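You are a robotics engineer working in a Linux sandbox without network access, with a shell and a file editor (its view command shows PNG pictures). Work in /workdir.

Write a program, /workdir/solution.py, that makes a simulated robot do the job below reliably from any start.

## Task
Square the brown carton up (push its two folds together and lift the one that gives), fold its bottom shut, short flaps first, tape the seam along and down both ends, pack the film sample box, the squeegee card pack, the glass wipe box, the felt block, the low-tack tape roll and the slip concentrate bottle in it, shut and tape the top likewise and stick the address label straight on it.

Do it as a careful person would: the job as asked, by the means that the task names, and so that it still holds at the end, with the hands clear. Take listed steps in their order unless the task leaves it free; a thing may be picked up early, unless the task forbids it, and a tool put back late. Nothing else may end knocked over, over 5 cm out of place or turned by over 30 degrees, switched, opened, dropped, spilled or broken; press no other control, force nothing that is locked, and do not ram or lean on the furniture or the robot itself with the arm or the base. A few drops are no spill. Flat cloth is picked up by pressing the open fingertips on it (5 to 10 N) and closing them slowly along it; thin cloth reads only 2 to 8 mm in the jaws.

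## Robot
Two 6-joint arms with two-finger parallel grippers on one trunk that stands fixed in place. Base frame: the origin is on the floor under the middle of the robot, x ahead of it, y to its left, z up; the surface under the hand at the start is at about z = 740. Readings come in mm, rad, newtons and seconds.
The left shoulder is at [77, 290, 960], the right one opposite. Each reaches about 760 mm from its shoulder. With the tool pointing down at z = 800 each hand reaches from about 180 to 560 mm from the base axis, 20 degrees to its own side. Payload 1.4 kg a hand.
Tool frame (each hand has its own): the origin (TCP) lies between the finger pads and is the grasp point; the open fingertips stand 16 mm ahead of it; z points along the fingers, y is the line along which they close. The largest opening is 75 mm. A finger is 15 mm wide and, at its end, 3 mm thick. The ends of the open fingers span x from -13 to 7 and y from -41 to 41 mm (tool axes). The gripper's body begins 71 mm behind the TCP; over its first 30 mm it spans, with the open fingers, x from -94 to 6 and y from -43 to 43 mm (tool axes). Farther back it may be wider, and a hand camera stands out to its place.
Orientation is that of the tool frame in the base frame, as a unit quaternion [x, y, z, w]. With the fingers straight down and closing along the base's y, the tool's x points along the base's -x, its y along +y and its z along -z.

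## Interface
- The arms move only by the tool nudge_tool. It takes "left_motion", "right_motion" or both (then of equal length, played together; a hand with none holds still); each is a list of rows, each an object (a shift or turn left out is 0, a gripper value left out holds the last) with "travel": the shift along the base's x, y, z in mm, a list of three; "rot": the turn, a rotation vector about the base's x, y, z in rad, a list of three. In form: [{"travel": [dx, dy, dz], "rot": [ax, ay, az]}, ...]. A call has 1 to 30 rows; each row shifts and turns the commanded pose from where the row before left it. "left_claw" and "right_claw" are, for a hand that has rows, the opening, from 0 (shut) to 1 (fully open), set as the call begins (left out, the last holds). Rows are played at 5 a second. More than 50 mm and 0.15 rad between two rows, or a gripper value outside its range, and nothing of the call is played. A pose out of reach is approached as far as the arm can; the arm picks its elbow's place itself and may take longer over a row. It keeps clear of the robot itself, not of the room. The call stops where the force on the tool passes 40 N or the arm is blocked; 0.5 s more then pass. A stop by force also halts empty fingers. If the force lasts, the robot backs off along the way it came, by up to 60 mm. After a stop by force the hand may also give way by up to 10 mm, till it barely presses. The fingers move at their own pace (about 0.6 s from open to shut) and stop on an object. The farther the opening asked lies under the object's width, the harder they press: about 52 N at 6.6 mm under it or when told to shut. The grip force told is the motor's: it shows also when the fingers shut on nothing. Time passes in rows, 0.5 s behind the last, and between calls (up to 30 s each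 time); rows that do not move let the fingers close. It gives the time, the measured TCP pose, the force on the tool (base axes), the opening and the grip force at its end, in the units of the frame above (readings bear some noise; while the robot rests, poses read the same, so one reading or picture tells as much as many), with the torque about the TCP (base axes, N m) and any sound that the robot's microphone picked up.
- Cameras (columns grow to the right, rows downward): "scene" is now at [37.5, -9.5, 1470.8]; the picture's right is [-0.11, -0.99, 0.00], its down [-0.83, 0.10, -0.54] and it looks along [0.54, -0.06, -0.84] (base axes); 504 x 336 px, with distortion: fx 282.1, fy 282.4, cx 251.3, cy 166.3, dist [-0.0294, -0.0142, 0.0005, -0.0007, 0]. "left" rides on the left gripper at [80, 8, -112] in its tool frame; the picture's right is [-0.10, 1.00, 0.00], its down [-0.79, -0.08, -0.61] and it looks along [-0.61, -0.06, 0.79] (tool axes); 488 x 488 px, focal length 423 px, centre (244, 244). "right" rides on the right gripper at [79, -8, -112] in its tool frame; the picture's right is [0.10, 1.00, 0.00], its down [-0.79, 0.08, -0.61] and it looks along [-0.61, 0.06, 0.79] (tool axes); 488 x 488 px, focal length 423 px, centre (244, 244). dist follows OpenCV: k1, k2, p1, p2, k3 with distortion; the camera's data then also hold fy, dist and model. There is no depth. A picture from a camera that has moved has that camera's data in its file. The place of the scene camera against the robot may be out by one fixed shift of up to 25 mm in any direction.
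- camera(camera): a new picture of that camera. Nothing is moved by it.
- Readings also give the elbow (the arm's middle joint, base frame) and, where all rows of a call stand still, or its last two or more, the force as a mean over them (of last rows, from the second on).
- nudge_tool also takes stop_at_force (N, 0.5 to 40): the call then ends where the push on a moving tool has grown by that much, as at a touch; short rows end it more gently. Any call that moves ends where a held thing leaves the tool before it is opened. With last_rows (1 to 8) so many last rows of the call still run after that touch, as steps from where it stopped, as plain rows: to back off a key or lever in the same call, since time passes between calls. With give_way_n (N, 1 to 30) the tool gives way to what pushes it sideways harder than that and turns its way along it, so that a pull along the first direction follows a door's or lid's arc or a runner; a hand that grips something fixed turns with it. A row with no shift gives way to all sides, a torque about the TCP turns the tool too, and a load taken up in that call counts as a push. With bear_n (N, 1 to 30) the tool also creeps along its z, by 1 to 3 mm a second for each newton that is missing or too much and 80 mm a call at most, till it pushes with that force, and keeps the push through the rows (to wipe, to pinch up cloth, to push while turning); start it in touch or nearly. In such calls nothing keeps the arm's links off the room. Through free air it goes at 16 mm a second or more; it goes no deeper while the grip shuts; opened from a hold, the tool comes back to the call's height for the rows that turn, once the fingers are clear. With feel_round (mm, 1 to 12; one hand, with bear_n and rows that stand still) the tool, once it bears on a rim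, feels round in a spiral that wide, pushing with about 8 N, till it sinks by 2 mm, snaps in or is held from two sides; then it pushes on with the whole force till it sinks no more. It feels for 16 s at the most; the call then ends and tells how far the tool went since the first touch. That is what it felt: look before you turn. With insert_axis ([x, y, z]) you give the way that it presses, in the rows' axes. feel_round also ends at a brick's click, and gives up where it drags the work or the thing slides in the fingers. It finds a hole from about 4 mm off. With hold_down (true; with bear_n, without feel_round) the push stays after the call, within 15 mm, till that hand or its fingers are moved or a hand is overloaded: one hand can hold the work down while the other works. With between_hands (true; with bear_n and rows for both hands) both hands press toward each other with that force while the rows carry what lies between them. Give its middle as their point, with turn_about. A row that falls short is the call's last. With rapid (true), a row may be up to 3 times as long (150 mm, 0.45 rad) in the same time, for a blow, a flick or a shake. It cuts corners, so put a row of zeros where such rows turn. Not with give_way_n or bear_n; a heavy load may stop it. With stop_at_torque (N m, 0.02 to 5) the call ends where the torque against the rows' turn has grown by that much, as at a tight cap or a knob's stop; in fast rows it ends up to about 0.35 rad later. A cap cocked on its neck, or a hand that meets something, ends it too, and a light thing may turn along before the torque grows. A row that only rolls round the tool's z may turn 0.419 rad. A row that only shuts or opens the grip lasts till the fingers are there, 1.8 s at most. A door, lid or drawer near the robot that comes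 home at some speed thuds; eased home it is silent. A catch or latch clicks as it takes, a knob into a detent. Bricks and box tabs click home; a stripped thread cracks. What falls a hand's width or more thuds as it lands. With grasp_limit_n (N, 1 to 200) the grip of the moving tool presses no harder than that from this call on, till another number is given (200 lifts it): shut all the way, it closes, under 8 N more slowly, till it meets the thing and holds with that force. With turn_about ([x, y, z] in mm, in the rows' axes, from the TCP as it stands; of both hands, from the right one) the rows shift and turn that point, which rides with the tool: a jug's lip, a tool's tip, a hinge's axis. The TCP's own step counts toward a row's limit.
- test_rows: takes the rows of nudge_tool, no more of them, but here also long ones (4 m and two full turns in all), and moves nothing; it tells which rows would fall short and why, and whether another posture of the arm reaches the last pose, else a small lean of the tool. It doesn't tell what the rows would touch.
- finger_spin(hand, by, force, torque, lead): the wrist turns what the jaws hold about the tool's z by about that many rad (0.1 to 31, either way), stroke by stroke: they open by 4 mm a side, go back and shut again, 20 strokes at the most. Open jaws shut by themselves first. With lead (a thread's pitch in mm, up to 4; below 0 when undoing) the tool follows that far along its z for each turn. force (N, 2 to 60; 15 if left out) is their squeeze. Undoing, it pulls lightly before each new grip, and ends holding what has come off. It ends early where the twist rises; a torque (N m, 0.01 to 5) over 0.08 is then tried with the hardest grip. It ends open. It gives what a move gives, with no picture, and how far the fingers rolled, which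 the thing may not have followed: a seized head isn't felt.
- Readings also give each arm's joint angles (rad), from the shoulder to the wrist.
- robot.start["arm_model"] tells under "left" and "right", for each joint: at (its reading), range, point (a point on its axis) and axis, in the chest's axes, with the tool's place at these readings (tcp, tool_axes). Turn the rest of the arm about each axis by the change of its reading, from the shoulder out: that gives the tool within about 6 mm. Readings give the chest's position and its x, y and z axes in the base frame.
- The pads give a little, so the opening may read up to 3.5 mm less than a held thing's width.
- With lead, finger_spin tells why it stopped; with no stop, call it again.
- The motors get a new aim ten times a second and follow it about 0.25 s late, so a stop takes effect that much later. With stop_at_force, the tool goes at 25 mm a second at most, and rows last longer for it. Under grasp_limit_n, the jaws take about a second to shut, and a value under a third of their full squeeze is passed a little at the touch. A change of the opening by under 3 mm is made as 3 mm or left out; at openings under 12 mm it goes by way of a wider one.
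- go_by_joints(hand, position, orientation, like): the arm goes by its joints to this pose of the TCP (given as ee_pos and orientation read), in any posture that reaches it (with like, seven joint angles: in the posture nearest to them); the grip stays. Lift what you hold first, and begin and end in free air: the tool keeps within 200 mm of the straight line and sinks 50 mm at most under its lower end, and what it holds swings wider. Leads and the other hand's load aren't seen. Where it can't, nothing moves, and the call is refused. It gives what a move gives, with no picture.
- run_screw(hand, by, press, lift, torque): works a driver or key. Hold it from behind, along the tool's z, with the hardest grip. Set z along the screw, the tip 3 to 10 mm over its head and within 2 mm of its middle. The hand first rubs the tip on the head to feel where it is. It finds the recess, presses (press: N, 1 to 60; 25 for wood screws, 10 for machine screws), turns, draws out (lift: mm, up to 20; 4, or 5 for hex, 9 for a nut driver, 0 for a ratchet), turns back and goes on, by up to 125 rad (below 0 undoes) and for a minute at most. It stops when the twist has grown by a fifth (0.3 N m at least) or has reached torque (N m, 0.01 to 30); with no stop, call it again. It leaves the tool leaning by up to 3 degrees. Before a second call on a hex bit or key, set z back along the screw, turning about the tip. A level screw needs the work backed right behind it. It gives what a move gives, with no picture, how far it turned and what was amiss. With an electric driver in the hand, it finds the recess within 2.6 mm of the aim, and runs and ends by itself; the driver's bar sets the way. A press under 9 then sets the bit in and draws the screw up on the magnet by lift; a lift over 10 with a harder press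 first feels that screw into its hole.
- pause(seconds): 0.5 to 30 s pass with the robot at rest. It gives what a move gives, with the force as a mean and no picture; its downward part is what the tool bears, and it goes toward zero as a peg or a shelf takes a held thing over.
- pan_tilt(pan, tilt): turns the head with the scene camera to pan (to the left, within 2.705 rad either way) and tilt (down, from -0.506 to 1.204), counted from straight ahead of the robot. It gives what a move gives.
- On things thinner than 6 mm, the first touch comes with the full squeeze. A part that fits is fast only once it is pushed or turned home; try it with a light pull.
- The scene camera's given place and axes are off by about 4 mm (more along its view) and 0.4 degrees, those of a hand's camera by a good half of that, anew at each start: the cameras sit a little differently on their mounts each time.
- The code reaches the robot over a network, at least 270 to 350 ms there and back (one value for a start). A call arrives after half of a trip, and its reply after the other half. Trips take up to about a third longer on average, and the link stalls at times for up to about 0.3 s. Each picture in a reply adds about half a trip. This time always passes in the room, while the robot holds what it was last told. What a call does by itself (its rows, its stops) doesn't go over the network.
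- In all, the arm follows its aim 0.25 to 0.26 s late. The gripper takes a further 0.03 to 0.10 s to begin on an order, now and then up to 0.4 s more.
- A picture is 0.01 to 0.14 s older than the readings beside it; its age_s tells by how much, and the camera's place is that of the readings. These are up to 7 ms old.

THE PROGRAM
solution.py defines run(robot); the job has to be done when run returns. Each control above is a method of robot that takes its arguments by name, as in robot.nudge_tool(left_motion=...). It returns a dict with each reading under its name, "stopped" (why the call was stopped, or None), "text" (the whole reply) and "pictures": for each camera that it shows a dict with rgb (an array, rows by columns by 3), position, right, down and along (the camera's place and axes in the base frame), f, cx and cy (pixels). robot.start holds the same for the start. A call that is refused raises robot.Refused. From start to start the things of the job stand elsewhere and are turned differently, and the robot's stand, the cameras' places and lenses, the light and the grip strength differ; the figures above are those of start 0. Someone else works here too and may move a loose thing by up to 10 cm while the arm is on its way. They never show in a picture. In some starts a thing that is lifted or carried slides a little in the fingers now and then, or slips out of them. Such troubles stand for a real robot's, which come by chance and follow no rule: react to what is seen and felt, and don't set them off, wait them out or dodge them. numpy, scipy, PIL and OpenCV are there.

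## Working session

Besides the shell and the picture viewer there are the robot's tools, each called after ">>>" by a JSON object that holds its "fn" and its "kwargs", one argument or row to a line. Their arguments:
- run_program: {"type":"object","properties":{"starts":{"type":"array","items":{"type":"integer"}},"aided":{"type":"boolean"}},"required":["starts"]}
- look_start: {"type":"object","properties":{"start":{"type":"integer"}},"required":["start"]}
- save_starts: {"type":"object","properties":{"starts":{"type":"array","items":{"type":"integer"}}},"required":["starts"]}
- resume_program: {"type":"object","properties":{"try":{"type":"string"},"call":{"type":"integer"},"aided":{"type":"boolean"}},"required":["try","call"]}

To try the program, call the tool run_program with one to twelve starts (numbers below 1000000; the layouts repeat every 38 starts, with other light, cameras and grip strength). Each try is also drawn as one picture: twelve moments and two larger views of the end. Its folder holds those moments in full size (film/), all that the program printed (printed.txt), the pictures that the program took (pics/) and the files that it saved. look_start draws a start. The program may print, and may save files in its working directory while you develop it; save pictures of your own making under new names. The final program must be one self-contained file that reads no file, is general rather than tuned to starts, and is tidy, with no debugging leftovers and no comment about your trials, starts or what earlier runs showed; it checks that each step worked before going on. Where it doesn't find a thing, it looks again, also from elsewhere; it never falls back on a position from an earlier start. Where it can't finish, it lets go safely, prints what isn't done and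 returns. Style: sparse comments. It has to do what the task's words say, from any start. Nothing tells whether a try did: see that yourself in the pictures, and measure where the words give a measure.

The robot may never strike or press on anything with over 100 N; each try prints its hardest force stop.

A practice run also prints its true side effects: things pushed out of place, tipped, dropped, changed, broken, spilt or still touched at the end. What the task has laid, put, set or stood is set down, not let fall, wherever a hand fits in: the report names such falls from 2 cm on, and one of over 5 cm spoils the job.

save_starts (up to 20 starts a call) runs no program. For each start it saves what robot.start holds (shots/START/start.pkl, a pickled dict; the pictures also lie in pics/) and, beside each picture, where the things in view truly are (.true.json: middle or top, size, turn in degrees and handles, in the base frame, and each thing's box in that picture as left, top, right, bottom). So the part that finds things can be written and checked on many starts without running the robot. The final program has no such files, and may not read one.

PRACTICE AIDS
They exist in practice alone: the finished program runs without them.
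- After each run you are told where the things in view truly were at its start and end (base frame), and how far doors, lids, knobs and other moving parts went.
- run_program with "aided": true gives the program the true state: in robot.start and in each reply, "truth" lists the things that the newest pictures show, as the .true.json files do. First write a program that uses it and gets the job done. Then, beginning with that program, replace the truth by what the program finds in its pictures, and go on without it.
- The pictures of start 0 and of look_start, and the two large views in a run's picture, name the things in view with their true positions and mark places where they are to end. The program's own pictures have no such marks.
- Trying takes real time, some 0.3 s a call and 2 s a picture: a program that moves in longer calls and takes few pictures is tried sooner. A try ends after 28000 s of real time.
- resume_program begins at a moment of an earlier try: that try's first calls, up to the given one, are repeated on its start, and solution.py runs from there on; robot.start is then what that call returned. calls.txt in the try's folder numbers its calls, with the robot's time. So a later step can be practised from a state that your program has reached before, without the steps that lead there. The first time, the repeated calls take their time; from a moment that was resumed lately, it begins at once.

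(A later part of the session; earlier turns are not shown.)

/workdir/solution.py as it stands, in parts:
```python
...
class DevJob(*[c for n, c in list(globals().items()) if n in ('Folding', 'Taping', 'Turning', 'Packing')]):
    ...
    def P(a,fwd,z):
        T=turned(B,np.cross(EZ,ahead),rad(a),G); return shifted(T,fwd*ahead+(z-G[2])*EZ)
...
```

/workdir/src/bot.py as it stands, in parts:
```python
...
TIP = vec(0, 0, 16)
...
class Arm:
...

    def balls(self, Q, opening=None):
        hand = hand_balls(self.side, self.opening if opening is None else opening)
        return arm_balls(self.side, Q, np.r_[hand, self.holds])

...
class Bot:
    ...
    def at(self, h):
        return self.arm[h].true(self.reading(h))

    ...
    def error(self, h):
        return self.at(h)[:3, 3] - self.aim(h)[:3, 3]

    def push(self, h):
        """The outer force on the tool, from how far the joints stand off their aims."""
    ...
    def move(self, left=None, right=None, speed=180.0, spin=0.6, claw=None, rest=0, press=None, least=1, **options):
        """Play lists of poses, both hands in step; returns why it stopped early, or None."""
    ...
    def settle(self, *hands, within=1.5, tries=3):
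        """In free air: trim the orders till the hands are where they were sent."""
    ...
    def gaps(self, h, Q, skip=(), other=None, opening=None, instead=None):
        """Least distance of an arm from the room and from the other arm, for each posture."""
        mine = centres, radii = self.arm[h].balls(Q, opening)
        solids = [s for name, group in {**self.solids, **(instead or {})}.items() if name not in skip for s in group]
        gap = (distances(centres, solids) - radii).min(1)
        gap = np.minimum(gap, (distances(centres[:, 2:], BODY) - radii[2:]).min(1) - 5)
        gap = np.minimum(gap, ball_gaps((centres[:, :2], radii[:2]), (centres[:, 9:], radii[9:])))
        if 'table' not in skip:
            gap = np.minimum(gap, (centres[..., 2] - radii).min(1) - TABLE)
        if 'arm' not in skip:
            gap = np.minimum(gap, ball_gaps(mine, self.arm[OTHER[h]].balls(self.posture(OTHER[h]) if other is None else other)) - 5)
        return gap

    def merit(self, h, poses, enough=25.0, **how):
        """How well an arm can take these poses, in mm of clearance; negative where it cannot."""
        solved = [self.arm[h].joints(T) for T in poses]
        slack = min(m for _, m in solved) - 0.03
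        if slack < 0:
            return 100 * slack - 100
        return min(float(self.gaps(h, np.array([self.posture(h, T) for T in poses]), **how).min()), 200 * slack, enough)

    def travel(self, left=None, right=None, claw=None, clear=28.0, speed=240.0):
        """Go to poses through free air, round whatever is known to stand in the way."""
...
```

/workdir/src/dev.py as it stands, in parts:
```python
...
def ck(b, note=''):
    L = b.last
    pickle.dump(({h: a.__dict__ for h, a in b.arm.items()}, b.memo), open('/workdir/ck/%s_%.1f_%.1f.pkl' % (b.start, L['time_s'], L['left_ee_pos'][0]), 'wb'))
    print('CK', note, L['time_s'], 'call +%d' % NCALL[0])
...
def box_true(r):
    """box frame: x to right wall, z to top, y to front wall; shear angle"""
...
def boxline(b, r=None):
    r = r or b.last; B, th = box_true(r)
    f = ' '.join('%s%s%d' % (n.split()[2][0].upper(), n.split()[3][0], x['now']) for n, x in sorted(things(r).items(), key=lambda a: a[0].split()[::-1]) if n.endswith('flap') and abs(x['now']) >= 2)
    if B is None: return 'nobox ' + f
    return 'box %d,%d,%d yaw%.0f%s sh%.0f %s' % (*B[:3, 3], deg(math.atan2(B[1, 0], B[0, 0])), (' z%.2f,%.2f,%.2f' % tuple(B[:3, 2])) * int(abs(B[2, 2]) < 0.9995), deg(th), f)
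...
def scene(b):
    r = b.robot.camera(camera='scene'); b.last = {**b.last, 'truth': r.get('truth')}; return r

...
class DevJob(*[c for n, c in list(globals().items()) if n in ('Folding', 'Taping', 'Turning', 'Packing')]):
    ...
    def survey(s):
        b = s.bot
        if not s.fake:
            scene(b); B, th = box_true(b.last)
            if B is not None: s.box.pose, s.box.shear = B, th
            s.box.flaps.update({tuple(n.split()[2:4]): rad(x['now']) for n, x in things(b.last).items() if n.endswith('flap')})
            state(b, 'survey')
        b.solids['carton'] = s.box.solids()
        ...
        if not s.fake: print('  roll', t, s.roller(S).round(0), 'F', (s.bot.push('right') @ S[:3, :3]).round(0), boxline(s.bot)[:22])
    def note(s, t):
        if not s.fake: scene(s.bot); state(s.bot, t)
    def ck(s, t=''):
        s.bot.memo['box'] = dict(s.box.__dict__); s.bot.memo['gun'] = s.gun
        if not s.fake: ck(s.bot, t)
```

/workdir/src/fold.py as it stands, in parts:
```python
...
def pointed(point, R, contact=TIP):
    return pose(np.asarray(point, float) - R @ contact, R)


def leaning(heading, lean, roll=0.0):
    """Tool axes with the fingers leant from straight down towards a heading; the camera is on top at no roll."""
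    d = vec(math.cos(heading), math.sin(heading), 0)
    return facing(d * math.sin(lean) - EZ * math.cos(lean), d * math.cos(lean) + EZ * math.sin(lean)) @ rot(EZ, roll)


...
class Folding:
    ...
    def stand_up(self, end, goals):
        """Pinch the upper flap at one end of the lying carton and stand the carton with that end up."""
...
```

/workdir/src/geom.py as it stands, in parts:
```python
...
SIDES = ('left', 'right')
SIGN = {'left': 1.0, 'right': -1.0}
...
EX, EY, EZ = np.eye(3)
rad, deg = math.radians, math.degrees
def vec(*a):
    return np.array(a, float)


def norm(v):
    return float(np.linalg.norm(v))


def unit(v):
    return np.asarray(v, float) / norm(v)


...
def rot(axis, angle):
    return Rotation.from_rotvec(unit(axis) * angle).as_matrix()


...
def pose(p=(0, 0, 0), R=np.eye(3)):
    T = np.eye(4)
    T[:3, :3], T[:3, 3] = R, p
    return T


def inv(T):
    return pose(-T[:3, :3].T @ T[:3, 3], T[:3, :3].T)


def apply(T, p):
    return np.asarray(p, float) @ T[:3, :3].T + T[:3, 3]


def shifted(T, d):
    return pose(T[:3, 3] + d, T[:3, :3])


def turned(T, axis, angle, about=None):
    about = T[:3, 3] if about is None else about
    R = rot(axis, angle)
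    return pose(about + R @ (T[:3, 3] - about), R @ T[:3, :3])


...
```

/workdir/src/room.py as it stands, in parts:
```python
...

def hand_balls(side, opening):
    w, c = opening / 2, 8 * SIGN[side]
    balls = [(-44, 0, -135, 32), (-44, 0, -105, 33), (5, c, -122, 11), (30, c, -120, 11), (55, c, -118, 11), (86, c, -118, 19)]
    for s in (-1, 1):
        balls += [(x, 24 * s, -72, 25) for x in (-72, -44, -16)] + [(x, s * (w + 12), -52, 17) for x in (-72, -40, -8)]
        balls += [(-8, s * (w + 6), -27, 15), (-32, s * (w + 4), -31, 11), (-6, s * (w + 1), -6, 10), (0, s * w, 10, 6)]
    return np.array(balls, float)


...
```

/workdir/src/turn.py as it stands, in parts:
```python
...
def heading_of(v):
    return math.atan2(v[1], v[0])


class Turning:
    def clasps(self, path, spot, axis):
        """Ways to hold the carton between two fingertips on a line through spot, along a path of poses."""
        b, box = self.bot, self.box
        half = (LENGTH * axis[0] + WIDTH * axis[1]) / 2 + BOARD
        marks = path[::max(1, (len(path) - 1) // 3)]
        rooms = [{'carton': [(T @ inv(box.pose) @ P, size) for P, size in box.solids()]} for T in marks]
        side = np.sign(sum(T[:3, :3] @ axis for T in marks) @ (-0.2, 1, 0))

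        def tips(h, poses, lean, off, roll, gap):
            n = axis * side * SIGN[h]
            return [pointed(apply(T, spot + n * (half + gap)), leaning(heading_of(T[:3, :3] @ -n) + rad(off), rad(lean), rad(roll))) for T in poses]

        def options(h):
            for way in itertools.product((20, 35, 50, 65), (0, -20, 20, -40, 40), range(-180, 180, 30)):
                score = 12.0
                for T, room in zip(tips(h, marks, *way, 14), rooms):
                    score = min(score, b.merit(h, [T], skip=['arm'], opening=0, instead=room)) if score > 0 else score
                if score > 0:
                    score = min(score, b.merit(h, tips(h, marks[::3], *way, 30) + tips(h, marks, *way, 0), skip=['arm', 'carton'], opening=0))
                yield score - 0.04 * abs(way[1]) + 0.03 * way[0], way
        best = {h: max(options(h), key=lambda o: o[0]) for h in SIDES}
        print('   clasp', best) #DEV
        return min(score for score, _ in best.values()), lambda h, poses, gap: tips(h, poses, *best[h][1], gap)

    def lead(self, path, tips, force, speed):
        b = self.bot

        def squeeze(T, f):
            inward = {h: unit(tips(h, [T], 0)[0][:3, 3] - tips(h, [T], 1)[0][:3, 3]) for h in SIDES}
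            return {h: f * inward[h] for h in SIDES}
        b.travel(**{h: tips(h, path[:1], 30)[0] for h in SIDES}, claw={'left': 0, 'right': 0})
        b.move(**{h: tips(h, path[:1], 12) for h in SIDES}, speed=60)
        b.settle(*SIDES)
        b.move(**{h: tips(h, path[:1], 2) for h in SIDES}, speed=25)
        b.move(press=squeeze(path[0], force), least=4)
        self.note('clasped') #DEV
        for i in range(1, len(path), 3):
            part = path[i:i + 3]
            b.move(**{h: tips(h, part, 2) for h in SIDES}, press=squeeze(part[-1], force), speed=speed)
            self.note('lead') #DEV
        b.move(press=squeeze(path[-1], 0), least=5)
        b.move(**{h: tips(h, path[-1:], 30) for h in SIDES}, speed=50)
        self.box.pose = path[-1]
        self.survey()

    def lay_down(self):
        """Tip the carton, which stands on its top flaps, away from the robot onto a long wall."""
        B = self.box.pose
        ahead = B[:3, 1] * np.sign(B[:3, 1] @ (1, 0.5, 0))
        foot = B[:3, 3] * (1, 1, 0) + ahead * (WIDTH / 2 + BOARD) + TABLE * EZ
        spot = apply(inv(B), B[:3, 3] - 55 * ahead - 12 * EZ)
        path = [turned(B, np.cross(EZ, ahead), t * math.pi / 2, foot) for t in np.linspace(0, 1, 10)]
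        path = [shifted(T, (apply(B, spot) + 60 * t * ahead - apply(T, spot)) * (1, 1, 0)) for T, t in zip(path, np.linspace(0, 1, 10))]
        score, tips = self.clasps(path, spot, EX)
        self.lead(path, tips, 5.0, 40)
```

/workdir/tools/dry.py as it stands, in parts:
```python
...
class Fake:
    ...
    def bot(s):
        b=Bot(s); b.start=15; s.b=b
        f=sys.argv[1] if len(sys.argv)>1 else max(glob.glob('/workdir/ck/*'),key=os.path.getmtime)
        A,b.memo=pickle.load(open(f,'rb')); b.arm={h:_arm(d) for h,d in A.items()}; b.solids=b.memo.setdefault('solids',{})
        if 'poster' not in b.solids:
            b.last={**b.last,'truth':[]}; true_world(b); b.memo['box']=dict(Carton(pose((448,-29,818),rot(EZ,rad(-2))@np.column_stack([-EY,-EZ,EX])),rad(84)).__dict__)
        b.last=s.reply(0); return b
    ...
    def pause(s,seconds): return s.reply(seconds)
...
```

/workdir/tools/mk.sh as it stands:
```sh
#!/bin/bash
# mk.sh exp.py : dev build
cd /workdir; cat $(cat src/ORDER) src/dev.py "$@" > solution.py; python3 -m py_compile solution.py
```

>>> {"fn": "resume_program", "kwargs": {
  "try": "runs/039_start15",
  "call": 213,
  "aided": true
}}

```text
start 15: the program ran to its end; ended at 411 s after 22 calls; force stops 0; side effects: none; picture: runs/041_start15/film.png
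truly, at the start (base frame, mm): brown carton middle [445.0, 35.0, 742.0], turned -90.0 degrees; film sample box middle [599.0, 401.0, 758.0], turned -113.0 degrees; brown carton inside top [400.0, 35.0, 818.0], turned -90.0 degrees; squeegee card pack middle [481.0, 327.0, 749.0], turned 11.0 degrees; glass wipe box middle [629.0, 127.0, 754.0], turned 49.0 degrees; felt block middle [365.0, 252.0, 752.0], turned 155.0 degrees; low-tack tape roll middle [314.0, 398.0, 749.0], turned 112.0 degrees; slip concentrate bottle middle [697.0, 279.0, 775.0], turned -142.0 degrees; brown carton left bottom flap middle [360.0, 70.0, 748.0], turned to 0.0 degrees (shut 90.0, open 0.0); brown carton back bottom flap middle [356.0, -115.0, 751.0], turned to 0.0 degrees (shut 90.0, open 0.0); brown carton front bottom flap middle [356.0, 35.0, 742.0], turned to 0.0 degrees (shut 90.0, open 0.0); brown carton left wall middle [445.0, 70.0, 748.0], turned to 2.0 degrees (shut 90.0, open 0.0); brown carton back wall middle [445.0, -115.0, 751.0], turned to 178.0 degrees (shut 90.0, open 0.0); brown carton left top flap middle [530.0, 70.0, 748.0], turned to 0.0 degrees (shut 90.0, open 0.0); brown carton front top flap middle [534.0, 35.0, 742.0], turned to 0.0 degrees (shut 90.0, open 0.0); brown carton back top flap middle [534.0, -115.0, 751.0], turned to 0.0 degrees (shut 90.0, open 0.0)
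truly, at the end (base frame, mm): brown carton middle [425.0, -49.0, 895.0], turned -67.0 degrees; film sample box middle [599.0, 401.0, 758.0], turned -113.0 degrees; squeegee card pack middle [481.0, 327.0, 749.0], turned 11.0 degrees; glass wipe box middle [629.0, 127.0, 754.0], turned 49.0 degrees; felt block middle [365.0, 252.0, 752.0], turned 155.0 degrees; low-tack tape roll middle [314.0, 398.0, 749.0], turned 112.0 degrees; slip concentrate bottle middle [697.0, 279.0, 775.0], turned -142.0 degrees; address label middle [630.0, -285.0, 815.0], turned -90.0 degrees; brown carton right bottom flap middle [496.0, -103.0, 817.0], turned to 93.6 degrees (shut 90.0, open 0.0); brown carton right wall middle [470.0, -155.0, 818.0], turned to 87.4 degrees (shut 90.0, open 0.0); brown carton left wall middle [383.0, 51.0, 818.0], turned to 87.4 degrees (shut 90.0, open 0.0); brown carton left top flap middle [305.0, 17.0, 818.0], turned to 1.0 degrees (shut 90.0, open 0.0); brown carton front bottom flap middle [472.0, -30.0, 857.0], turned to 90.4 degrees (shut 90.0, open 0.0); brown carton right top flap middle [392.0, -188.0, 819.0], turned to -0.0 degrees (shut 90.0, open 0.0); brown carton front top flap middle [344.0, -84.0, 894.0], turned to 1.4 degrees (shut 90.0, open 0.0); label feeder middle [656.0, -285.0, 777.0], turned -90.0 degrees
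truly, parts that move: brown carton left bottom flap turns from 90 (shut) to 0 (open) degrees: 0 at the start, 0 to 95.8 on the way, 94.9 at the end; brown carton back bottom flap turns from 90 (shut) to 0 (open) degrees: 0 at the start, 0 to 90.4 on the way, 90.4 at the end; brown carton front bottom flap turns from 90 (shut) to 0 (open) degrees: 0 at the start, 0 to 90.4 on the way, 90.4 at the end; brown carton left wall turns from 90 (shut) to 0 (open) degrees: 2 at the start, 2 to 87.5 on the way, 87.4 at the end; brown carton back wall turns from 90 (shut) to 0 (open) degrees: 178 at the start, 92.6 to 178 on the way, 92.6 at the end; brown carton left top flap turns from 90 (shut) to 0 (open) degrees: 0 at the start, 0 to 1.1 on the way, 1 at the end; brown carton front top flap turns from 90 (shut) to 0 (open) degrees: 0 at the start, 0 to 1.5 on the way, 1.4 at the end; brown carton back top flap turns from 90 (shut) to 0 (open) degrees: 0 at the start, 0 to 0.7 on the way, 0.7 at the end
survey 378s box 409,-46,866 yaw-48 sh88 Fb90 | l e-1,-2,3 F0,0,-1 r e2,-2,-1 F0,0,0 
   clasp {'left': (12.240539545350405, (65, -20, -180)), 'right': (12.35, (65, -40, -150))}
clasped 395s box 409,-45,866 yaw-49 sh88 Bb90 Fb90 Lb95 | l e-2,2,-1 F0,-2,-4 r e-1,2,2 F3,-3,-1 
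lead 398s box 423,-34,887 yaw-48 z-0.34,-0.30,-0.89 sh88 Bb90 Fb90 Lb95 | l e0,3,4 F-3,4,1 r e-1,0,1 F3,-4,0 
lead 401s box 406,-63,818 yaw-54 z-0.81,-0.58,-0.00 sh87  | l e8,-4,19 F-2,2,1 r e-17,13,6 F-1,0,-1 
lead 404s box 406,-63,818 yaw-54 z-0.81,-0.58,-0.00 sh87  | l e10,-4,19 F1,-2,-1 r e-16,14,11 F-1,-1,0 
lead 407s box 411,-59,822 yaw-54 z-0.81,-0.58,0.08 sh87  | l e11,-4,20 F0,0,0 r e-15,16,28 F-1,-3,4 
survey 411s box 426,-52,818 yaw-67 z-0.92,-0.39,0.00 sh87  | l e-4,1,3 F1,-1,0 r e0,3,9 F0,0,2 
CK lying 410.8 call +22
```

```bash
cd /workdir; cat > exp/i3.py <<'E'
def run(robot):
    j=DevJob(robot,15); b=j.bot
    B=j.box.pose
    spot=vec(0,0,-10)
    path=[B,shifted(B,8*EZ),shifted(B,16*EZ),shifted(B,25*EZ)]
    score,tips=j.clasps(path,spot,EX)
    def squeeze(T, f):
        return {h: f*unit(tips(h, [T], 0)[0][:3, 3] - tips(h, [T], 1)[0][:3, 3]) for h in SIDES}
    b.travel(**{h: tips(h, path[:1], 30)[0] for h in SIDES}, claw={'left': 0, 'right': 0})
    b.move(**{h: tips(h, path[:1], 12) for h in SIDES}, speed=60)
    b.settle(*SIDES)
    b.move(**{h: tips(h, path[:1], 2) for h in SIDES}, speed=25)
    b.move(press=squeeze(B,16),least=8); j.note('16')
    b.move(**{h: tips(h, path[1:], 2) for h in SIDES}, speed=20); j.note('up')
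    for f in (16,12,9,7,5,4,3):
        b.move(press=squeeze(B,f),least=3,rest=4); j.note('f%d'%f)
        if not j.fake: print('     ',{h:apply(inv(box_true(b.last)[0])@b.at(h),TIP).round(1) for h in SIDES} if box_true(b.last)[0] is not None else '')
E
tools/mk.sh exp/i3.py; python3 tools/dry.py ck/15_377.7*
```

```text
   clasp {'left': (13.95, (65, 0, -180)), 'right': (12.35, (65, -40, -180))}
dry: 14 calls, 32 s sim, 1.9 s cpu
```

>>> {"fn": "resume_program", "kwargs": {
  "try": "runs/039_start15",
  "call": 213,
  "aided": true
}}

```text
start 15: the program ran to its end; ended at 417 s after 25 calls; force stops 0; side effects: kit carton right is still touched; kit carton left is still touched; picture: runs/042_start15/film.png
truly, at the start (base frame, mm): brown carton middle [445.0, 35.0, 742.0], turned -90.0 degrees; film sample box middle [599.0, 401.0, 758.0], turned -113.0 degrees; brown carton inside top [400.0, 35.0, 818.0], turned -90.0 degrees; squeegee card pack middle [481.0, 327.0, 749.0], turned 11.0 degrees; glass wipe box middle [629.0, 127.0, 754.0], turned 49.0 degrees; felt block middle [365.0, 252.0, 752.0], turned 155.0 degrees; low-tack tape roll middle [314.0, 398.0, 749.0], turned 112.0 degrees; slip concentrate bottle middle [697.0, 279.0, 775.0], turned -142.0 degrees; brown carton left bottom flap middle [360.0, 70.0, 748.0], turned to 0.0 degrees (shut 90.0, open 0.0); brown carton back bottom flap middle [356.0, -115.0, 751.0], turned to 0.0 degrees (shut 90.0, open 0.0); brown carton front bottom flap middle [356.0, 35.0, 742.0], turned to 0.0 degrees (shut 90.0, open 0.0); brown carton left wall middle [445.0, 70.0, 748.0], turned to 2.0 degrees (shut 90.0, open 0.0); brown carton back wall middle [445.0, -115.0, 751.0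], turned to 178.0 degrees (shut 90.0, open 0.0); brown carton left top flap middle [530.0, 70.0, 748.0], turned to 0.0 degrees (shut 90.0, open 0.0); brown carton front top flap middle [534.0, 35.0, 742.0], turned to 0.0 degrees (shut 90.0, open 0.0); brown carton back top flap middle [534.0, -115.0, 751.0], turned to 0.0 degrees (shut 90.0, open 0.0)
truly, at the end (base frame, mm): brown carton middle [350.0, -99.0, 867.0], turned -46.0 degrees; film sample box middle [599.0, 401.0, 758.0], turned -113.0 degrees; brown carton inside top [405.0, -45.0, 911.0], turned -46.0 degrees; squeegee card pack middle [481.0, 327.0, 749.0], turned 11.0 degrees; glass wipe box middle [629.0, 127.0, 754.0], turned 49.0 degrees; felt block middle [365.0, 252.0, 752.0], turned 155.0 degrees; low-tack tape roll middle [314.0, 398.0, 749.0], turned 112.0 degrees; slip concentrate bottle middle [697.0, 279.0, 775.0], turned -142.0 degrees; address label middle [630.0, -285.0, 815.0], turned -90.0 degrees; brown carton right wall middle [485.0, -129.0, 867.0], turned to 87.4 degrees (shut 90.0, open 0.0); brown carton left wall middle [331.0, 33.0, 866.0], turned to 87.4 degrees (shut 90.0, open 0.0); brown carton right bottom flap middle [460.0, -100.0, 911.0], turned to 94.7 degrees (shut 90.0, open 0.0); brown carton left bottom flap middle [355.0, 5.0, 910.0], turned to 95.6 degrees (shut 90.0, open 0.0); brown carton left top flap middle [331.0, 32.0, 782.0], turned to 1.0 degrees (shut 90.0, open 0.0); brown carton front bottom flap middle [377.0, -72.0, 917.0], turned to 90.3 degrees (shut 90.0, open 0.0); brown carton back bottom flap middle [438.0, -23.0, 917.0], turned to 90.2 degrees (shut 90.0, open 0.0)
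truly, parts that move: brown carton left bottom flap turns from 90 (shut) to 0 (open) degrees: 0 at the start, 0 to 95.8 on the way, 95.6 at the end; brown carton back bottom flap turns from 90 (shut) to 0 (open) degrees: 0 at the start, 0 to 90.4 on the way, 90.2 at the end; brown carton front bottom flap turns from 90 (shut) to 0 (open) degrees: 0 at the start, 0 to 90.4 on the way, 90.3 at the end; brown carton left wall turns from 90 (shut) to 0 (open) degrees: 2 at the start, 2 to 87.5 on the way, 87.4 at the end; brown carton back wall turns from 90 (shut) to 0 (open) degrees: 178 at the start, 178 to 178 on the way, 178 at the end; brown carton left top flap turns from 90 (shut) to 0 (open) degrees: 0 at the start, 0 to 1.1 on the way, 1 at the end; brown carton front top flap turns from 90 (shut) to 0 (open) degrees: 0 at the start, 0 to 1.5 on the way, 1.3 at the end; brown carton back top flap turns from 90 (shut) to 0 (open) degrees: 0 at the start, 0 to 0 on the way, 0 at the end
survey 378s box 409,-46,866 yaw-48 sh88 Fb90 | l e-1,-2,3 F0,0,-1 r e2,-2,-1 F0,0,0 
   clasp {'left': (13.95, (65, 0, -180)), 'right': (12.35, (65, -40, -180))}
16 394s box 406,-48,867 yaw-47 sh88 Bb90 Fb90 Lb95 | l e-2,4,-9 F-6,7,-4 r e3,1,1 F12,-11,-1 
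up 397s box 403,-49,887 yaw-46 sh88 Bb90 Fb90 Lb95 | l e-3,5,-7 F-9,11,-1 r e0,0,-2 F11,-11,-1 
f16 400s box 404,-49,887 yaw-46 sh87 Bb90 Fb90 Lb95 | l e-3,4,-6 F-9,11,-1 r e0,0,-2 F11,-11,-1 
      {'left': array([-118. ,  -10.8,   -9.1]), 'right': array([118.1,  -2.7,  -9. ])}
f12 402s box 404,-49,889 yaw-46 z0.04,-0.01,-1.00 sh87 Bb90 Fb90 Lb95 Rb94 | l e-1,3,-2 F-9,10,1 r e0,0,1 F7,-9,0 
      {'left': array([-116.9,  -10.6,  -12.8]), 'right': array([118. ,  -2. ,  -8.8])}
f9 405s box 407,-47,888 yaw-46 z0.18,0.10,-0.98 sh87 Bb90 Fb90 Lb95 Rb94 | l e-1,3,-1 F-6,8,1 r e0,-1,3 F5,-8,0 
      {'left': array([-116.3,  -10.9,  -16.2]), 'right': array([117.8,   0.3,  -8.9])}
f7 408s box 408,-48,886 yaw-46 z0.18,0.08,-0.98 sh87 Bb90 Fb90 Lb95 Rb94 | l e-1,2,0 F-5,6,0 r e0,-1,3 F4,-6,0 
      {'left': array([-116.1,  -11.5,  -20.4]), 'right': array([117.5,   1.1,  -8.8])}
f5 411s box 408,-49,885 yaw-46 z0.16,0.03,-0.99 sh87 Bb90 Fb90 Lb95 Rb94 | l e-1,1,0 F-4,4,0 r e0,-1,3 F3,-5,1 
      {'left': array([-115.7,  -11.7,  -25.4]), 'right': array([117.2,   0.7,  -8.4])}
f4 413s box 407,-47,866 yaw-46 sh87 Bb90 Fb90 Lb95 Rb94 | l e-1,0,2 F-4,4,1 r e2,-1,4 F2,-4,0 
      {'left': array([-115. ,   -6. ,  -37.1]), 'right': array([118.1,   0.8, -38.5])}
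f3 416s box 407,-47,866 yaw-46 sh87 Bb90 Fb90 Lb95 | l e0,0,3 F-2,3,0 r e2,-1,5 F2,-3,1 
      {'left': array([-114.7,   -6.7,  -37.6]), 'right': array([118.1,   0.8, -38.1])}
```

```bash
cd /workdir
python3 - <<'E'
s=open('src/turn.py').read()
i=s.index("        foot = B[:3, 3]")
s=s[:i]+'''        pivot = B[:3, 3] - 50 * ahead - 11 * EZ
        steps = ((0, 0, 0), (10, 6, 20), (20, 12, 37), (30, 18, 49), (40, 24, 57), (50, 30, 63), (90, 36, 68), (90, 60, 55), (90, 80, 30), (90, 85, 11))
        path = [shifted(turned(B, np.cross(EZ, ahead), rad(a), pivot), on * ahead + up * EZ) for a, on, up in steps]
        score, tips = self.clasps(path, apply(inv(B), pivot), EX)
        self.lead(path, tips, 18.0, 35)
'''
s=s.replace("b.move(press=squeeze(path[0], force), least=4)","b.move(press=squeeze(path[0], force), least=8)").replace("b.move(press=squeeze(path[-1], 0), least=5)","b.move(press=squeeze(path[-1], 0), least=8)")
open('src/turn.py','w').write(s)
E
cat > exp/i2.py <<'E'
def run(robot):
    j=DevJob(robot,15); b=j.bot
    j.lay_down(); j.ck('lying')
    goals=[(0.1*math.hypot(x-390,y-40)+0.3*abs(a-140),pose((x,y,740+54),rot(EZ,rad(a+f)))) for x,y in ((390,40),(410,20),(430,0),(420,50)) for a in (140,130,120) for f in (0,180)]
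    j.stand_up('top',goals); j.ck('upright')
E
tools/mk.sh exp/i2.py; python3 tools/dry.py ck/15_377.7*
```

```text
   clasp {'left': (13.003913222631791, (65, 0, -150)), 'right': (12.35, (65, -40, -180))}
   choose stand the carton up [22.37, 'right', 25, -15, 0]
dry: 19 calls, 49 s sim, 10.6 s cpu
```

>>> {"fn": "resume_program", "kwargs": {
  "try": "runs/039_start15",
  "call": 213,
  "aided": true
}}

```text
start 15: the program ran to its end; ended at 447 s after 36 calls; force stops 0; side effects: none; picture: runs/043_start15/film.png
truly, at the start (base frame, mm): brown carton middle [445.0, 35.0, 742.0], turned -90.0 degrees; film sample box middle [599.0, 401.0, 758.0], turned -113.0 degrees; brown carton inside top [400.0, 35.0, 818.0], turned -90.0 degrees; squeegee card pack middle [481.0, 327.0, 749.0], turned 11.0 degrees; glass wipe box middle [629.0, 127.0, 754.0], turned 49.0 degrees; felt block middle [365.0, 252.0, 752.0], turned 155.0 degrees; low-tack tape roll middle [314.0, 398.0, 749.0], turned 112.0 degrees; slip concentrate bottle middle [697.0, 279.0, 775.0], turned -142.0 degrees; brown carton left bottom flap middle [360.0, 70.0, 748.0], turned to 0.0 degrees (shut 90.0, open 0.0); brown carton back bottom flap middle [356.0, -115.0, 751.0], turned to 0.0 degrees (shut 90.0, open 0.0); brown carton front bottom flap middle [356.0, 35.0, 742.0], turned to 0.0 degrees (shut 90.0, open 0.0); brown carton left wall middle [445.0, 70.0, 748.0], turned to 2.0 degrees (shut 90.0, open 0.0); brown carton back wall middle [445.0, -115.0, 751.0], turned to 178.0 degrees (shut 90.0, open 0.0); brown carton left top flap middle [530.0, 70.0, 748.0], turned to 0.0 degrees (shut 90.0, open 0.0); brown carton front top flap middle [534.0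, 35.0, 742.0], turned to 0.0 degrees (shut 90.0, open 0.0); brown carton back top flap middle [534.0, -115.0, 751.0], turned to 0.0 degrees (shut 90.0, open 0.0)
truly, at the end (base frame, mm): brown carton middle [388.0, -33.0, 895.0], turned -40.0 degrees; film sample box middle [599.0, 401.0, 758.0], turned -113.0 degrees; squeegee card pack middle [481.0, 327.0, 749.0], turned 11.0 degrees; glass wipe box middle [629.0, 127.0, 754.0], turned 49.0 degrees; felt block middle [365.0, 252.0, 752.0], turned 155.0 degrees; low-tack tape roll middle [314.0, 398.0, 749.0], turned 112.0 degrees; slip concentrate bottle middle [697.0, 279.0, 775.0], turned -142.0 degrees; address label middle [630.0, -285.0, 815.0], turned -90.0 degrees; brown carton front bottom flap middle [421.0, 6.0, 857.0], turned to 90.3 degrees (shut 90.0, open 0.0); brown carton front top flap middle [332.0, -102.0, 894.0], turned to 1.4 degrees (shut 90.0, open 0.0); brown carton left wall middle [305.0, 36.0, 818.0], turned to 87.4 degrees (shut 90.0, open 0.0); brown carton left top flap middle [251.0, -30.0, 818.0], turned to 1.0 degrees (shut 90.0, open 0.0); brown carton back top flap middle [337.0, -106.0, 742.0], turned to 1.1 degrees (shut 90.0, open 0.0)
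truly, parts that move: brown carton left bottom flap turns from 90 (shut) to 0 (open) degrees: 0 at the start, 0 to 95.8 on the way, 95.5 at the end; brown carton back bottom flap turns from 90 (shut) to 0 (open) degrees: 0 at the start, 0 to 90.4 on the way, 90.4 at the end; brown carton front bottom flap turns from 90 (shut) to 0 (open) degrees: 0 at the start, 0 to 90.4 on the way, 90.3 at the end; brown carton left wall turns from 90 (shut) to 0 (open) degrees: 2 at the start, 2 to 87.5 on the way, 87.4 at the end; brown carton back wall turns from 90 (shut) to 0 (open) degrees: 178 at the start, 178 to 178 on the way, 178 at the end; brown carton left top flap turns from 90 (shut) to 0 (open) degrees: 0 at the start, 0 to 1.1 on the way, 1 at the end; brown carton front top flap turns from 90 (shut) to 0 (open) degrees: 0 at the start, 0 to 1.5 on the way, 1.4 at the end; brown carton back top flap turns from 90 (shut) to 0 (open) degrees: 0 at the start, 0 to 1.1 on the way, 1.1 at the end
survey 378s box 409,-46,866 yaw-48 sh88 Fb90 | l e-1,-2,3 F0,0,-1 r e2,-2,-1 F0,0,0 
   clasp {'left': (12.750225074701877, (65, 0, -150)), 'right': (12.35, (65, -40, -180))}
clasped 396s box 403,-47,867 yaw-46 sh88 Bb90 Fb90 Lb95 Rb94 | l e-2,9,-7 F-8,10,-3 r e2,2,3 F12,-12,-1 
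lead 399s box 376,-72,865 yaw-47 z-0.72,-0.68,0.14 sh88  | l e-8,4,-8 F-12,13,0 r e-1,4,7 F12,-13,1 
   >> [402.2] stopped in row 6 (left hand): the arm was blocked; the commanded pose is now the measured one
lead 402s box 379,-45,818 yaw-44 z-0.69,-0.72,-0.00 sh87  | l e0,0,0 F0,0,0 r e0,0,0 F0,0,0 stopped in row 6 (left hand): the arm was blocked; the commanded pose is now the measured one
lead 407s box 372,-36,818 yaw-43 z-0.68,-0.74,-0.00 sh87  | l e34,-45,95 F4,-3,0 r e-76,58,32 F0,0,3 
survey 411s box 400,-40,832 yaw-45 z-0.71,-0.71,0.01 sh87  | l e15,-15,33 F0,-1,5 r e-8,7,9 F-2,0,3 
CK lying 411.1 call +20
   choose stand the carton up [19.77, 'right', 25, 0, 0]
pinched 429s box 402,-28,818 yaw-44 z-0.69,-0.72,-0.00 sh87  | l e5,-4,13 F0,-1,9 r e8,1,1 F17,19,-9 
path 440s box 402,-28,818 yaw-44 z-0.69,-0.72,-0.00 sh87  | l e5,-4,13 F0,-1,9 r e14,10,-9 F-2,0,4 
down 443s box 402,-28,818 yaw-44 z-0.69,-0.72,-0.00 sh87  | l e5,-4,14 F0,-1,9 r e30,25,16 F-2,1,11 
open 445s box 395,-33,818 yaw-42 z-0.67,-0.74,0.00 sh87  | l e5,-4,14 F0,-1,9 r e33,28,18 F-2,1,11 
survey 447s box 390,-35,818 yaw-40 z-0.64,-0.77,-0.00 sh87  | l e5,-3,14 F0,-1,9 r e13,10,-4 F-2,0,6 
CK upright 446.8 call +36
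```

```bash
cd /workdir; cat > exp/i3.py <<'E'
def run(robot):
    j=DevJob(robot,15); b=j.bot
    for ways in (((65,0,180),(65,-40,180)),((65,-35,180),(65,-40,90)),((85,0,180),(65,-40,0)),((65,0,90),(45,-40,-90)),((80,0,20),(80,-40,180))):
        B=j.box.pose; side=np.sign(B[1,0])
        def tips(h,T,gap):
            n=EX*side*SIGN[h]; lean,off,roll=ways[h=='right']
            return pointed(apply(T,vec(0,0,18)+n*(113.5+gap)),leaning(heading_of(T[:3,:3]@-n)+rad(off),rad(lean),rad(roll)))
        print(ways,[round(b.merit(h,[tips(h,B,14),tips(h,B,25)],skip=['arm'],opening=0)) for h in SIDES])
        if min(b.merit(h,[tips(h,B,14),tips(h,B,25)],skip=['arm'],opening=0) for h in SIDES)<0: continue
        sq=lambda f:{h:-f*side*SIGN[h]*B[:3,0] for h in SIDES}
        b.travel(**{h: tips(h,B,25) for h in SIDES}, claw={'left': 0, 'right': 0})
        b.move(**{h: tips(h,B,12) for h in SIDES}, speed=60); b.settle(*SIDES)
        b.move(**{h: tips(h,B,2) for h in SIDES}, speed=25)
        b.move(press=sq(11),least=6)
        b.move(**{h: tips(h,shifted(B,12*EZ),2) for h in SIDES}, speed=20)
        for k in range(3):
            if k: b.pause(2.5)
            if j.fake: continue
            scene(b); P=box_true(b.last)[0]
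            if P is not None: print('   z%.1f'%P[2,3],*[apply(inv(P)@b.at(h),TIP).round(1) for h in SIDES],*[b.push(h).round() for h in SIDES])
        b.move(**{h: tips(h,B,2) for h in SIDES}, speed=20); b.move(press=sq(0),least=6)
        b.move(**{h: tips(h,B,25) for h in SIDES}, speed=50); j.survey()
E
tools/mk.sh exp/i3.py; python3 tools/dry.py ck/15_377.7*
```

```text
((65, 0, 180), (65, -40, 180)) [13, 12]
((65, -35, 180), (65, -40, 90)) [13, -203]
((85, 0, 180), (65, -40, 0)) [-169, 12]
((65, 0, 90), (45, -40, -90)) [4, 11]
((80, 0, 20), (80, -40, 180)) [-193, 13]
dry: 22 calls, 45 s sim, 1.4 s cpu
```

```bash
cd /workdir; sed -i 's/for ways in .*/for ways in (((65,0,180),(65,-40,180)),((65,-35,180),(65,-40,0)),((65,0,100),(45,-40,-90)),((72,-20,210),(80,-40,180)),((50,-20,90),(25,-40,0))):/' exp/i3.py; tools/mk.sh exp/i3.py; python3 tools/dry.py ck/15_377.7*
```

```text
((65, 0, 180), (65, -40, 180)) [13, 12]
((65, -35, 180), (65, -40, 0)) [13, 12]
((65, 0, 100), (45, -40, -90)) [-10, 11]
((72, -20, 210), (80, -40, 180)) [13, 13]
((50, -20, 90), (25, -40, 0)) [12, 10]
dry: 44 calls, 94 s sim, 2.5 s cpu
```

>>> {"fn": "resume_program", "kwargs": {
  "try": "runs/039_start15",
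  "call": 213,
  "aided": true
}}

```text
start 15: the program ran to its end; ended at 464 s after 52 calls; force stops 0; side effects: none; picture: runs/044_start15/film.png
truly, at the start (base frame, mm): brown carton middle [445.0, 35.0, 742.0], turned -90.0 degrees; film sample box middle [599.0, 401.0, 758.0], turned -113.0 degrees; brown carton inside top [400.0, 35.0, 818.0], turned -90.0 degrees; squeegee card pack middle [481.0, 327.0, 749.0], turned 11.0 degrees; glass wipe box middle [629.0, 127.0, 754.0], turned 49.0 degrees; felt block middle [365.0, 252.0, 752.0], turned 155.0 degrees; low-tack tape roll middle [314.0, 398.0, 749.0], turned 112.0 degrees; slip concentrate bottle middle [697.0, 279.0, 775.0], turned -142.0 degrees; brown carton left bottom flap middle [360.0, 70.0, 748.0], turned to 0.0 degrees (shut 90.0, open 0.0); brown carton back bottom flap middle [356.0, -115.0, 751.0], turned to 0.0 degrees (shut 90.0, open 0.0); brown carton front bottom flap middle [356.0, 35.0, 742.0], turned to 0.0 degrees (shut 90.0, open 0.0); brown carton left wall middle [445.0, 70.0, 748.0], turned to 2.0 degrees (shut 90.0, open 0.0); brown carton back wall middle [445.0, -115.0, 751.0], turned to 178.0 degrees (shut 90.0, open 0.0); brown carton left top flap middle [530.0, 70.0, 748.0], turned to 0.0 degrees (shut 90.0, open 0.0); brown carton front top flap middle [534.0, 35.0, 742.0], turned to 0.0 degrees (shut 90.0, open 0.0); brown carton back top flap middle [534.0, -115.0, 751.0], turned to 0.0 degrees (shut 90.0, open 0.0)
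truly, at the end (base frame, mm): brown carton middle [342.0, -95.0, 866.0], turned -46.0 degrees; film sample box middle [599.0, 401.0, 758.0], turned -113.0 degrees; brown carton inside top [397.0, -42.0, 911.0], turned -46.0 degrees; squeegee card pack middle [481.0, 327.0, 749.0], turned 11.0 degrees; glass wipe box middle [629.0, 127.0, 754.0], turned 49.0 degrees; felt block middle [365.0, 252.0, 752.0], turned 155.0 degrees; low-tack tape roll middle [314.0, 398.0, 749.0], turned 112.0 degrees; slip concentrate bottle middle [697.0, 279.0, 775.0], turned -142.0 degrees; address label middle [630.0, -285.0, 815.0], turned -90.0 degrees; brown carton right wall middle [477.0, -125.0, 866.0], turned to 87.4 degrees (shut 90.0, open 0.0); brown carton left wall middle [322.0, 37.0, 866.0], turned to 87.4 degrees (shut 90.0, open 0.0); brown carton right bottom flap middle [452.0, -97.0, 910.0], turned to 94.6 degrees (shut 90.0, open 0.0); brown carton left top flap middle [323.0, 36.0, 782.0], turned to 1.0 degrees (shut 90.0, open 0.0); brown carton right top flap middle [477.0, -125.0, 782.0], turned to -0.0 degrees (shut 90.0, open 0.0); brown carton left bottom flap middle [347.0, 8.0, 910.0], turned to 95.6 degrees (shut 90.0, open 0.0); brown carton back bottom flap middle [430.0, -20.0, 917.0], turned to 90.1 degrees (shut 90.0, open 0.0)
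truly, parts that move: brown carton left bottom flap turns from 90 (shut) to 0 (open) degrees: 0 at the start, 0 to 95.8 on the way, 95.6 at the end; brown carton back bottom flap turns from 90 (shut) to 0 (open) degrees: 0 at the start, 0 to 90.4 on the way, 90.1 at the end; brown carton front bottom flap turns from 90 (shut) to 0 (open) degrees: 0 at the start, 0 to 90.4 on the way, 90.3 at the end; brown carton left wall turns from 90 (shut) to 0 (open) degrees: 2 at the start, 2 to 87.5 on the way, 87.4 at the end; brown carton back wall turns from 90 (shut) to 0 (open) degrees: 178 at the start, 178 to 178 on the way, 178 at the end; brown carton left top flap turns from 90 (shut) to 0 (open) degrees: 0 at the start, 0 to 1.1 on the way, 1 at the end; brown carton front top flap turns from 90 (shut) to 0 (open) degrees: 0 at the start, 0 to 1.5 on the way, 1 at the end; brown carton back top flap turns from 90 (shut) to 0 (open) degrees: 0 at the start, 0 to 0 on the way, 0 at the end
survey 378s box 409,-46,866 yaw-48 sh88 Fb90 | l e-1,-2,3 F0,0,-1 r e2,-2,-1 F0,0,0 
((65, 0, 180), (65, -40, 180)) [13, 12]
   z872.8 [-116.9  -10.3   11. ] [118.2  -1.8  15.7] [-9. 10.  3.] [ 7. -8. -1.]
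   z873.4 [-116.9  -10.1   11.3] [118.1  -1.5  15.9] [-9. 10.  2.] [ 8. -8. -1.]
   z873.7 [-116.7  -10.4   11.3] [117.9  -1.5  16.2] [-8.  9.  2.] [ 8. -7. -1.]
survey 409s box 403,-47,866 yaw-46 sh87 Bb90 Fb90 Lb95 | l e-3,2,0 F-1,1,1 r e2,1,6 F1,0,0 
((65, -35, 180), (65, -40, 0)) [13, 12]
   z876.5 [-117.5    0.6   22.6] [117.2  -3.2  16.6] [-7.  7. -1.] [ 7. -8.  0.]
   z876.7 [-117.     0.4   22.4] [117.6  -3.1  16.4] [-7.  7. -1.] [ 7. -8. -0.]
   z877.2 [-116.9    0.1   22.5] [117.3  -3.2  16.4] [-7.  7. -1.] [ 7. -8.  0.]
survey 438s box 400,-46,866 yaw-46 sh87 Bb90 Fb90 Lb95 | l e-2,0,-1 F1,-1,0 r e3,1,7 F-1,-1,0 
((65, 0, 100), (45, -40, -90)) [-10, 11]
((72, -20, 210), (80, -40, 180)) [4, -108]
((50, -20, 90), (25, -40, 0)) [12, 10]
   z874.8 [-117.3    1.9   21.3] [120.8  -2.5  18. ] [-6.  5. -3.] [ 8. -8. -2.]
   z875.0 [-117.1    1.9   21.3] [121.   -2.3  17.5] [-6.  5. -3.] [ 8. -8. -1.]
   z875.3 [-117.     1.9   21.6] [121.   -2.6  17.3] [-6.  6. -3.] [ 8. -8. -1.]
survey 464s box 399,-44,866 yaw-46 sh87 Bb90 Fb90 Lb95 | l e-2,1,0 F0,0,0 r e3,-1,4 F0,-1,0
```

```bash
cd /workdir; python3 - <<'E'
s=open('src/room.py').read()
s=s.replace("def hand_balls(side, opening):","def hand_balls(side, opening, fingers=True):")
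s=s.replace("""        balls += [(-8, s * (w + 6), -27, 15), (-32, s * (w + 4), -31, 11), (-6, s * (w + 1), -6, 10), (0, s * w, 10, 6)]
""","""        balls += [(-8, s * (w + 6), -27, 15), (-32, s * (w + 4), -31, 11), (-6, s * (w + 1), -6, 10), (0, s * w, 10, 6)] * fingers
""")
open('src/room.py','w').write(s)
s=open('src/bot.py').read()
s=s.replace("""    def balls(self, Q, opening=None):
        hand = hand_balls(self.side, self.opening if opening is None else opening)
""","""    def balls(self, Q, opening=None, fingers=True):
        hand = hand_balls(self.side, self.opening if opening is None else opening, fingers)
""")
s=s.replace("self.arm[h].balls(Q, opening)\n        solids","self.arm[h].balls(Q, opening, 'fingers' not in skip)\n        solids")
open('src/bot.py','w').write(s)
s=open('src/turn.py').read()
i=s.index("        def options(h):"); k=s.index("        best = {h: max")
s=s[:i]+'''        def options(h):
            for way in itertools.product((20, 35, 50, 65, 75), (0, -20, 20, -40, 40), range(-180, 180, 30)):
                score = 25.0
                for T, room in zip(tips(h, marks, *way, 0), rooms):
                    score = min(score, b.merit(h, [T], skip=['arm', 'fingers'], opening=0, instead=room)) if score > 0 else score
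                if score > 0:
                    score = min(score, b.merit(h, tips(h, marks[::3], *way, 30), skip=['arm', 'carton'], opening=0) + 10)
                yield score - 0.04 * abs(way[1]) + 0.03 * way[0], way
'''+s[k:]
s=s.replace("""        for i in range(1, len(path), 3):
            part = path[i:i + 3]""","""        for i in range(1, len(path), 1):
            part = path[i:i + 1]""").replace("self.note('lead') #DEV","self.tipnote() #DEV").replace("18.0, 35","11.0, 35")
s=s.replace("""            b.move(**{h: tips(h, part, 2) for h in SIDES}, press=squeeze(part[-1], force), speed=speed)
""","""            if b.move(**{h: tips(h, part, 2) for h in SIDES}, press=squeeze(part[-1], force), speed=speed) or norm(b.error('left') - b.error('right')) > 25:
                return
""")
open('src/turn.py','w').write(s)
s=open('src/dev.py').read()
s=s.replace("    def note(s, t):","""    def tipnote(s):
        if s.fake: return
        b=s.bot; scene(b); P=box_true(b.last)[0]
        print('   ',boxline(b)[:44],*([apply(inv(P)@b.at(h),TIP).round() for h in SIDES] if P is not None else []),*[b.error(h).round() for h in SIDES])
    def note(s, t):""")
open('src/dev.py','w').write(s)
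E
cat > exp/i2.py <<'E'
def run(robot):
    j=DevJob(robot,15); b=j.bot
    j.lay_down(); j.ck('lying')
    if not j.fake and j.box.pose[2,3]>825: return
    goals=[(0.1*math.hypot(x-390,y-40)+0.3*abs(a-140),pose((x,y,740+54),rot(EZ,rad(a+f)))) for x,y in ((390,40),(410,20),(430,0),(420,50)) for a in (140,130,120) for f in (0,180)]
    j.stand_up('top',goals); j.ck('upright')
E
tools/mk.sh exp/i2.py; python3 tools/dry.py ck/15_377.7*
```

```text
   clasp {'left': (26.15, (65, -20, 60)), 'right': (25.65, (75, -40, -120))}
   choose stand the carton up [22.37, 'right', 25, -15, 0]
dry: 25 calls, 55 s sim, 11.4 s cpu
```

>>> {"fn": "resume_program", "kwargs": {
  "try": "runs/039_start15",
  "call": 213,
  "aided": true
}}

```text
start 15: the program ran to its end; ended at 458 s after 48 calls; force stops 0; side effects: none; picture: runs/045_start15/film.png
truly, at the start (base frame, mm): brown carton middle [445.0, 35.0, 742.0], turned -90.0 degrees; film sample box middle [599.0, 401.0, 758.0], turned -113.0 degrees; brown carton inside top [400.0, 35.0, 818.0], turned -90.0 degrees; squeegee card pack middle [481.0, 327.0, 749.0], turned 11.0 degrees; glass wipe box middle [629.0, 127.0, 754.0], turned 49.0 degrees; felt block middle [365.0, 252.0, 752.0], turned 155.0 degrees; low-tack tape roll middle [314.0, 398.0, 749.0], turned 112.0 degrees; slip concentrate bottle middle [697.0, 279.0, 775.0], turned -142.0 degrees; brown carton left bottom flap middle [360.0, 70.0, 748.0], turned to 0.0 degrees (shut 90.0, open 0.0); brown carton back bottom flap middle [356.0, -115.0, 751.0], turned to 0.0 degrees (shut 90.0, open 0.0); brown carton front bottom flap middle [356.0, 35.0, 742.0], turned to 0.0 degrees (shut 90.0, open 0.0); brown carton left wall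 middle [445.0, 70.0, 748.0], turned to 2.0 degrees (shut 90.0, open 0.0); brown carton back wall middle [445.0, -115.0, 751.0], turned to 178.0 degrees (shut 90.0, open 0.0); brown carton left top flap middle [530.0, 70.0, 748.0], turned to 0.0 degrees (shut 90.0, open 0.0); brown carton front top flap middle [534.0, 35.0, 742.0], turned to 0.0 degrees (shut 90.0, open 0.0); brown carton back top flap middle [534.0, -115.0, 751.0], turned to 0.0 degrees (shut 90.0, open 0.0)
truly, at the end (base frame, mm): brown carton middle [466.0, 12.0, 895.0], turned -51.0 degrees; film sample box middle [599.0, 401.0, 758.0], turned -113.0 degrees; squeegee card pack middle [481.0, 327.0, 749.0], turned 11.0 degrees; glass wipe box middle [629.0, 127.0, 754.0], turned 49.0 degrees; felt block middle [365.0, 252.0, 752.0], turned 155.0 degrees; low-tack tape roll middle [314.0, 398.0, 749.0], turned 112.0 degrees; slip concentrate bottle middle [697.0, 279.0, 775.0], turned -142.0 degrees; address label middle [630.0, -285.0, 815.0], turned -90.0 degrees; brown carton front top flap middle [396.0, -43.0, 894.0], turned to 1.5 degrees (shut 90.0, open 0.0); brown carton left top flap middle [332.0, 43.0, 818.0], turned to 1.0 degrees (shut 90.0, open 0.0); brown carton left wall middle [398.0, 97.0, 818.0], turned to 87.4 degrees (shut 90.0, open 0.0); brown carton front bottom flap middle [505.0, 44.0, 857.0], turned to 90.3 degrees (shut 90.0, open 0.0); brown carton left bottom flap middle [456.0, 95.0, 820.0], turned to 94.3 degrees (shut 90.0, open 0.0); brown carton back top flap middle [401.0, -48.0, 743.0], turned to 1.2 degrees (shut 90.0, open 0.0); brown carton right top flap middle [471.0, -131.0, 819.0], turned to -0.0 degrees (shut 90.0, open 0.0); brown carton back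 wall middle [470.0, 7.0, 742.0], turned to 92.6 degrees (shut 90.0, open 0.0)
truly, parts that move: brown carton left bottom flap turns from 90 (shut) to 0 (open) degrees: 0 at the start, 0 to 95.8 on the way, 94.3 at the end; brown carton back bottom flap turns from 90 (shut) to 0 (open) degrees: 0 at the start, 0 to 90.4 on the way, 90.3 at the end; brown carton front bottom flap turns from 90 (shut) to 0 (open) degrees: 0 at the start, 0 to 90.4 on the way, 90.3 at the end; brown carton left wall turns from 90 (shut) to 0 (open) degrees: 2 at the start, 2 to 87.5 on the way, 87.4 at the end; brown carton back wall turns from 90 (shut) to 0 (open) degrees: 178 at the start, 92.6 to 178 on the way, 92.6 at the end; brown carton left top flap turns from 90 (shut) to 0 (open) degrees: 0 at the start, 0 to 1.1 on the way, 1 at the end; brown carton front top flap turns from 90 (shut) to 0 (open) degrees: 0 at the start, 0 to 9.6 on the way, 1.5 at the end; brown carton back top flap turns from 90 (shut) to 0 (open) degrees: 0 at the start, 0 to 4.5 on the way, 1.2 at the end
survey 378s box 409,-46,866 yaw-48 sh88 Fb90 | l e-1,-2,3 F0,0,-1 r e2,-2,-1 F0,0,0 
   clasp {'left': (26.417519143625633, (50, 0, 90)), 'right': (25.65, (75, -40, -120))}
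clasped 395s box 407,-44,866 yaw-49 sh88 Bb90 Fb90 Lb95 Rb94 | l e-4,4,-4 F-5,4,-4 r e-1,3,0 F7,-7,-1 
    box 412,-42,879 yaw-49 z-0.13,-0.07,-0.99 sh [-117.   51.   15.] [116.  48.   9.] [-5.  1.  1.] [-2.  1. -2.]
    box 417,-38,887 yaw-49 z-0.25,-0.18,-0.95 sh [-118.   50.   14.] [116.  49.   8.] [-4.  2.  0.] [-2.  1. -2.]
    box 420,-35,890 yaw-48 z-0.35,-0.28,-0.89 sh [-117.   50.   12.] [116.  49.   8.] [-4.  1. -0.] [-2.  1. -1.]
    box 421,-32,891 yaw-49 z-0.43,-0.35,-0.83 sh [-117.   50.   12.] [116.  50.   7.] [-5.  1. -1.] [-3.  1. -2.]
    box 411,-40,873 yaw-48 z-0.70,-0.60,-0.40 sh [-117.   49.    8.] [116.  54.   4.] [-3.  2.  2.] [-2.  1. -1.]
    box 416,-37,877 yaw-48 z-0.69,-0.60,-0.40 sh [-117.   50.    7.] [115.  55.   5.] [-4.  2. -1.] [-3.  0. -0.]
    box 435,-21,864 yaw-48 z-0.68,-0.62,-0.39 sh [-118.   51.    8.] [115.  54.   5.] [-5.  3. -6.] [-3.  3.  6.]
    box 442,-15,835 yaw-49 z-0.74,-0.65,-0.15 sh [-117.   51.    9.] [114.  57.   5.] [-3.  2. -0.] [-1.  2.  6.]
    box 440,-19,818 yaw-49 z-0.75,-0.66,0.00 sh8 [-117.   52.    8.] [114.  57.   5.] [-1.  2.  4.] [-0.  2.  9.]
survey 417s box 440,-17,818 yaw-48 z-0.75,-0.66,-0.00 sh87  | l e-5,2,-1 F2,-2,-2 r e3,1,10 F-2,-1,1 
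CK lying 417.1 call +32
   choose stand the carton up [22.37, 'right', 25, -15, 0]
pinched 439s box 467,9,818 yaw-51 z-0.78,-0.63,0.00 sh87  | l e-3,-2,-1 F0,0,0 r e7,3,1 F3,2,0 
path 450s box 467,9,818 yaw-51 z-0.78,-0.63,0.00 sh87  | l e-3,-1,0 F0,0,0 r e2,4,5 F0,0,1 
down 453s box 462,5,822 yaw-51 z-0.78,-0.62,-0.08 sh87 Bt4 Ft5 | l e-3,-1,0 F0,0,0 r e4,9,10 F0,1,3 
open 455s box 465,7,820 yaw-51 z-0.78,-0.62,-0.03 sh87 Ft9 | l e-3,-1,0 F0,0,0 r e0,3,10 F0,0,3 
survey 457s box 467,9,818 yaw-52 z-0.78,-0.62,0.00 sh87  | l e-3,-1,0 F0,0,0 r e1,0,0 F0,0,-1 
CK upright 456.9 call +48
```

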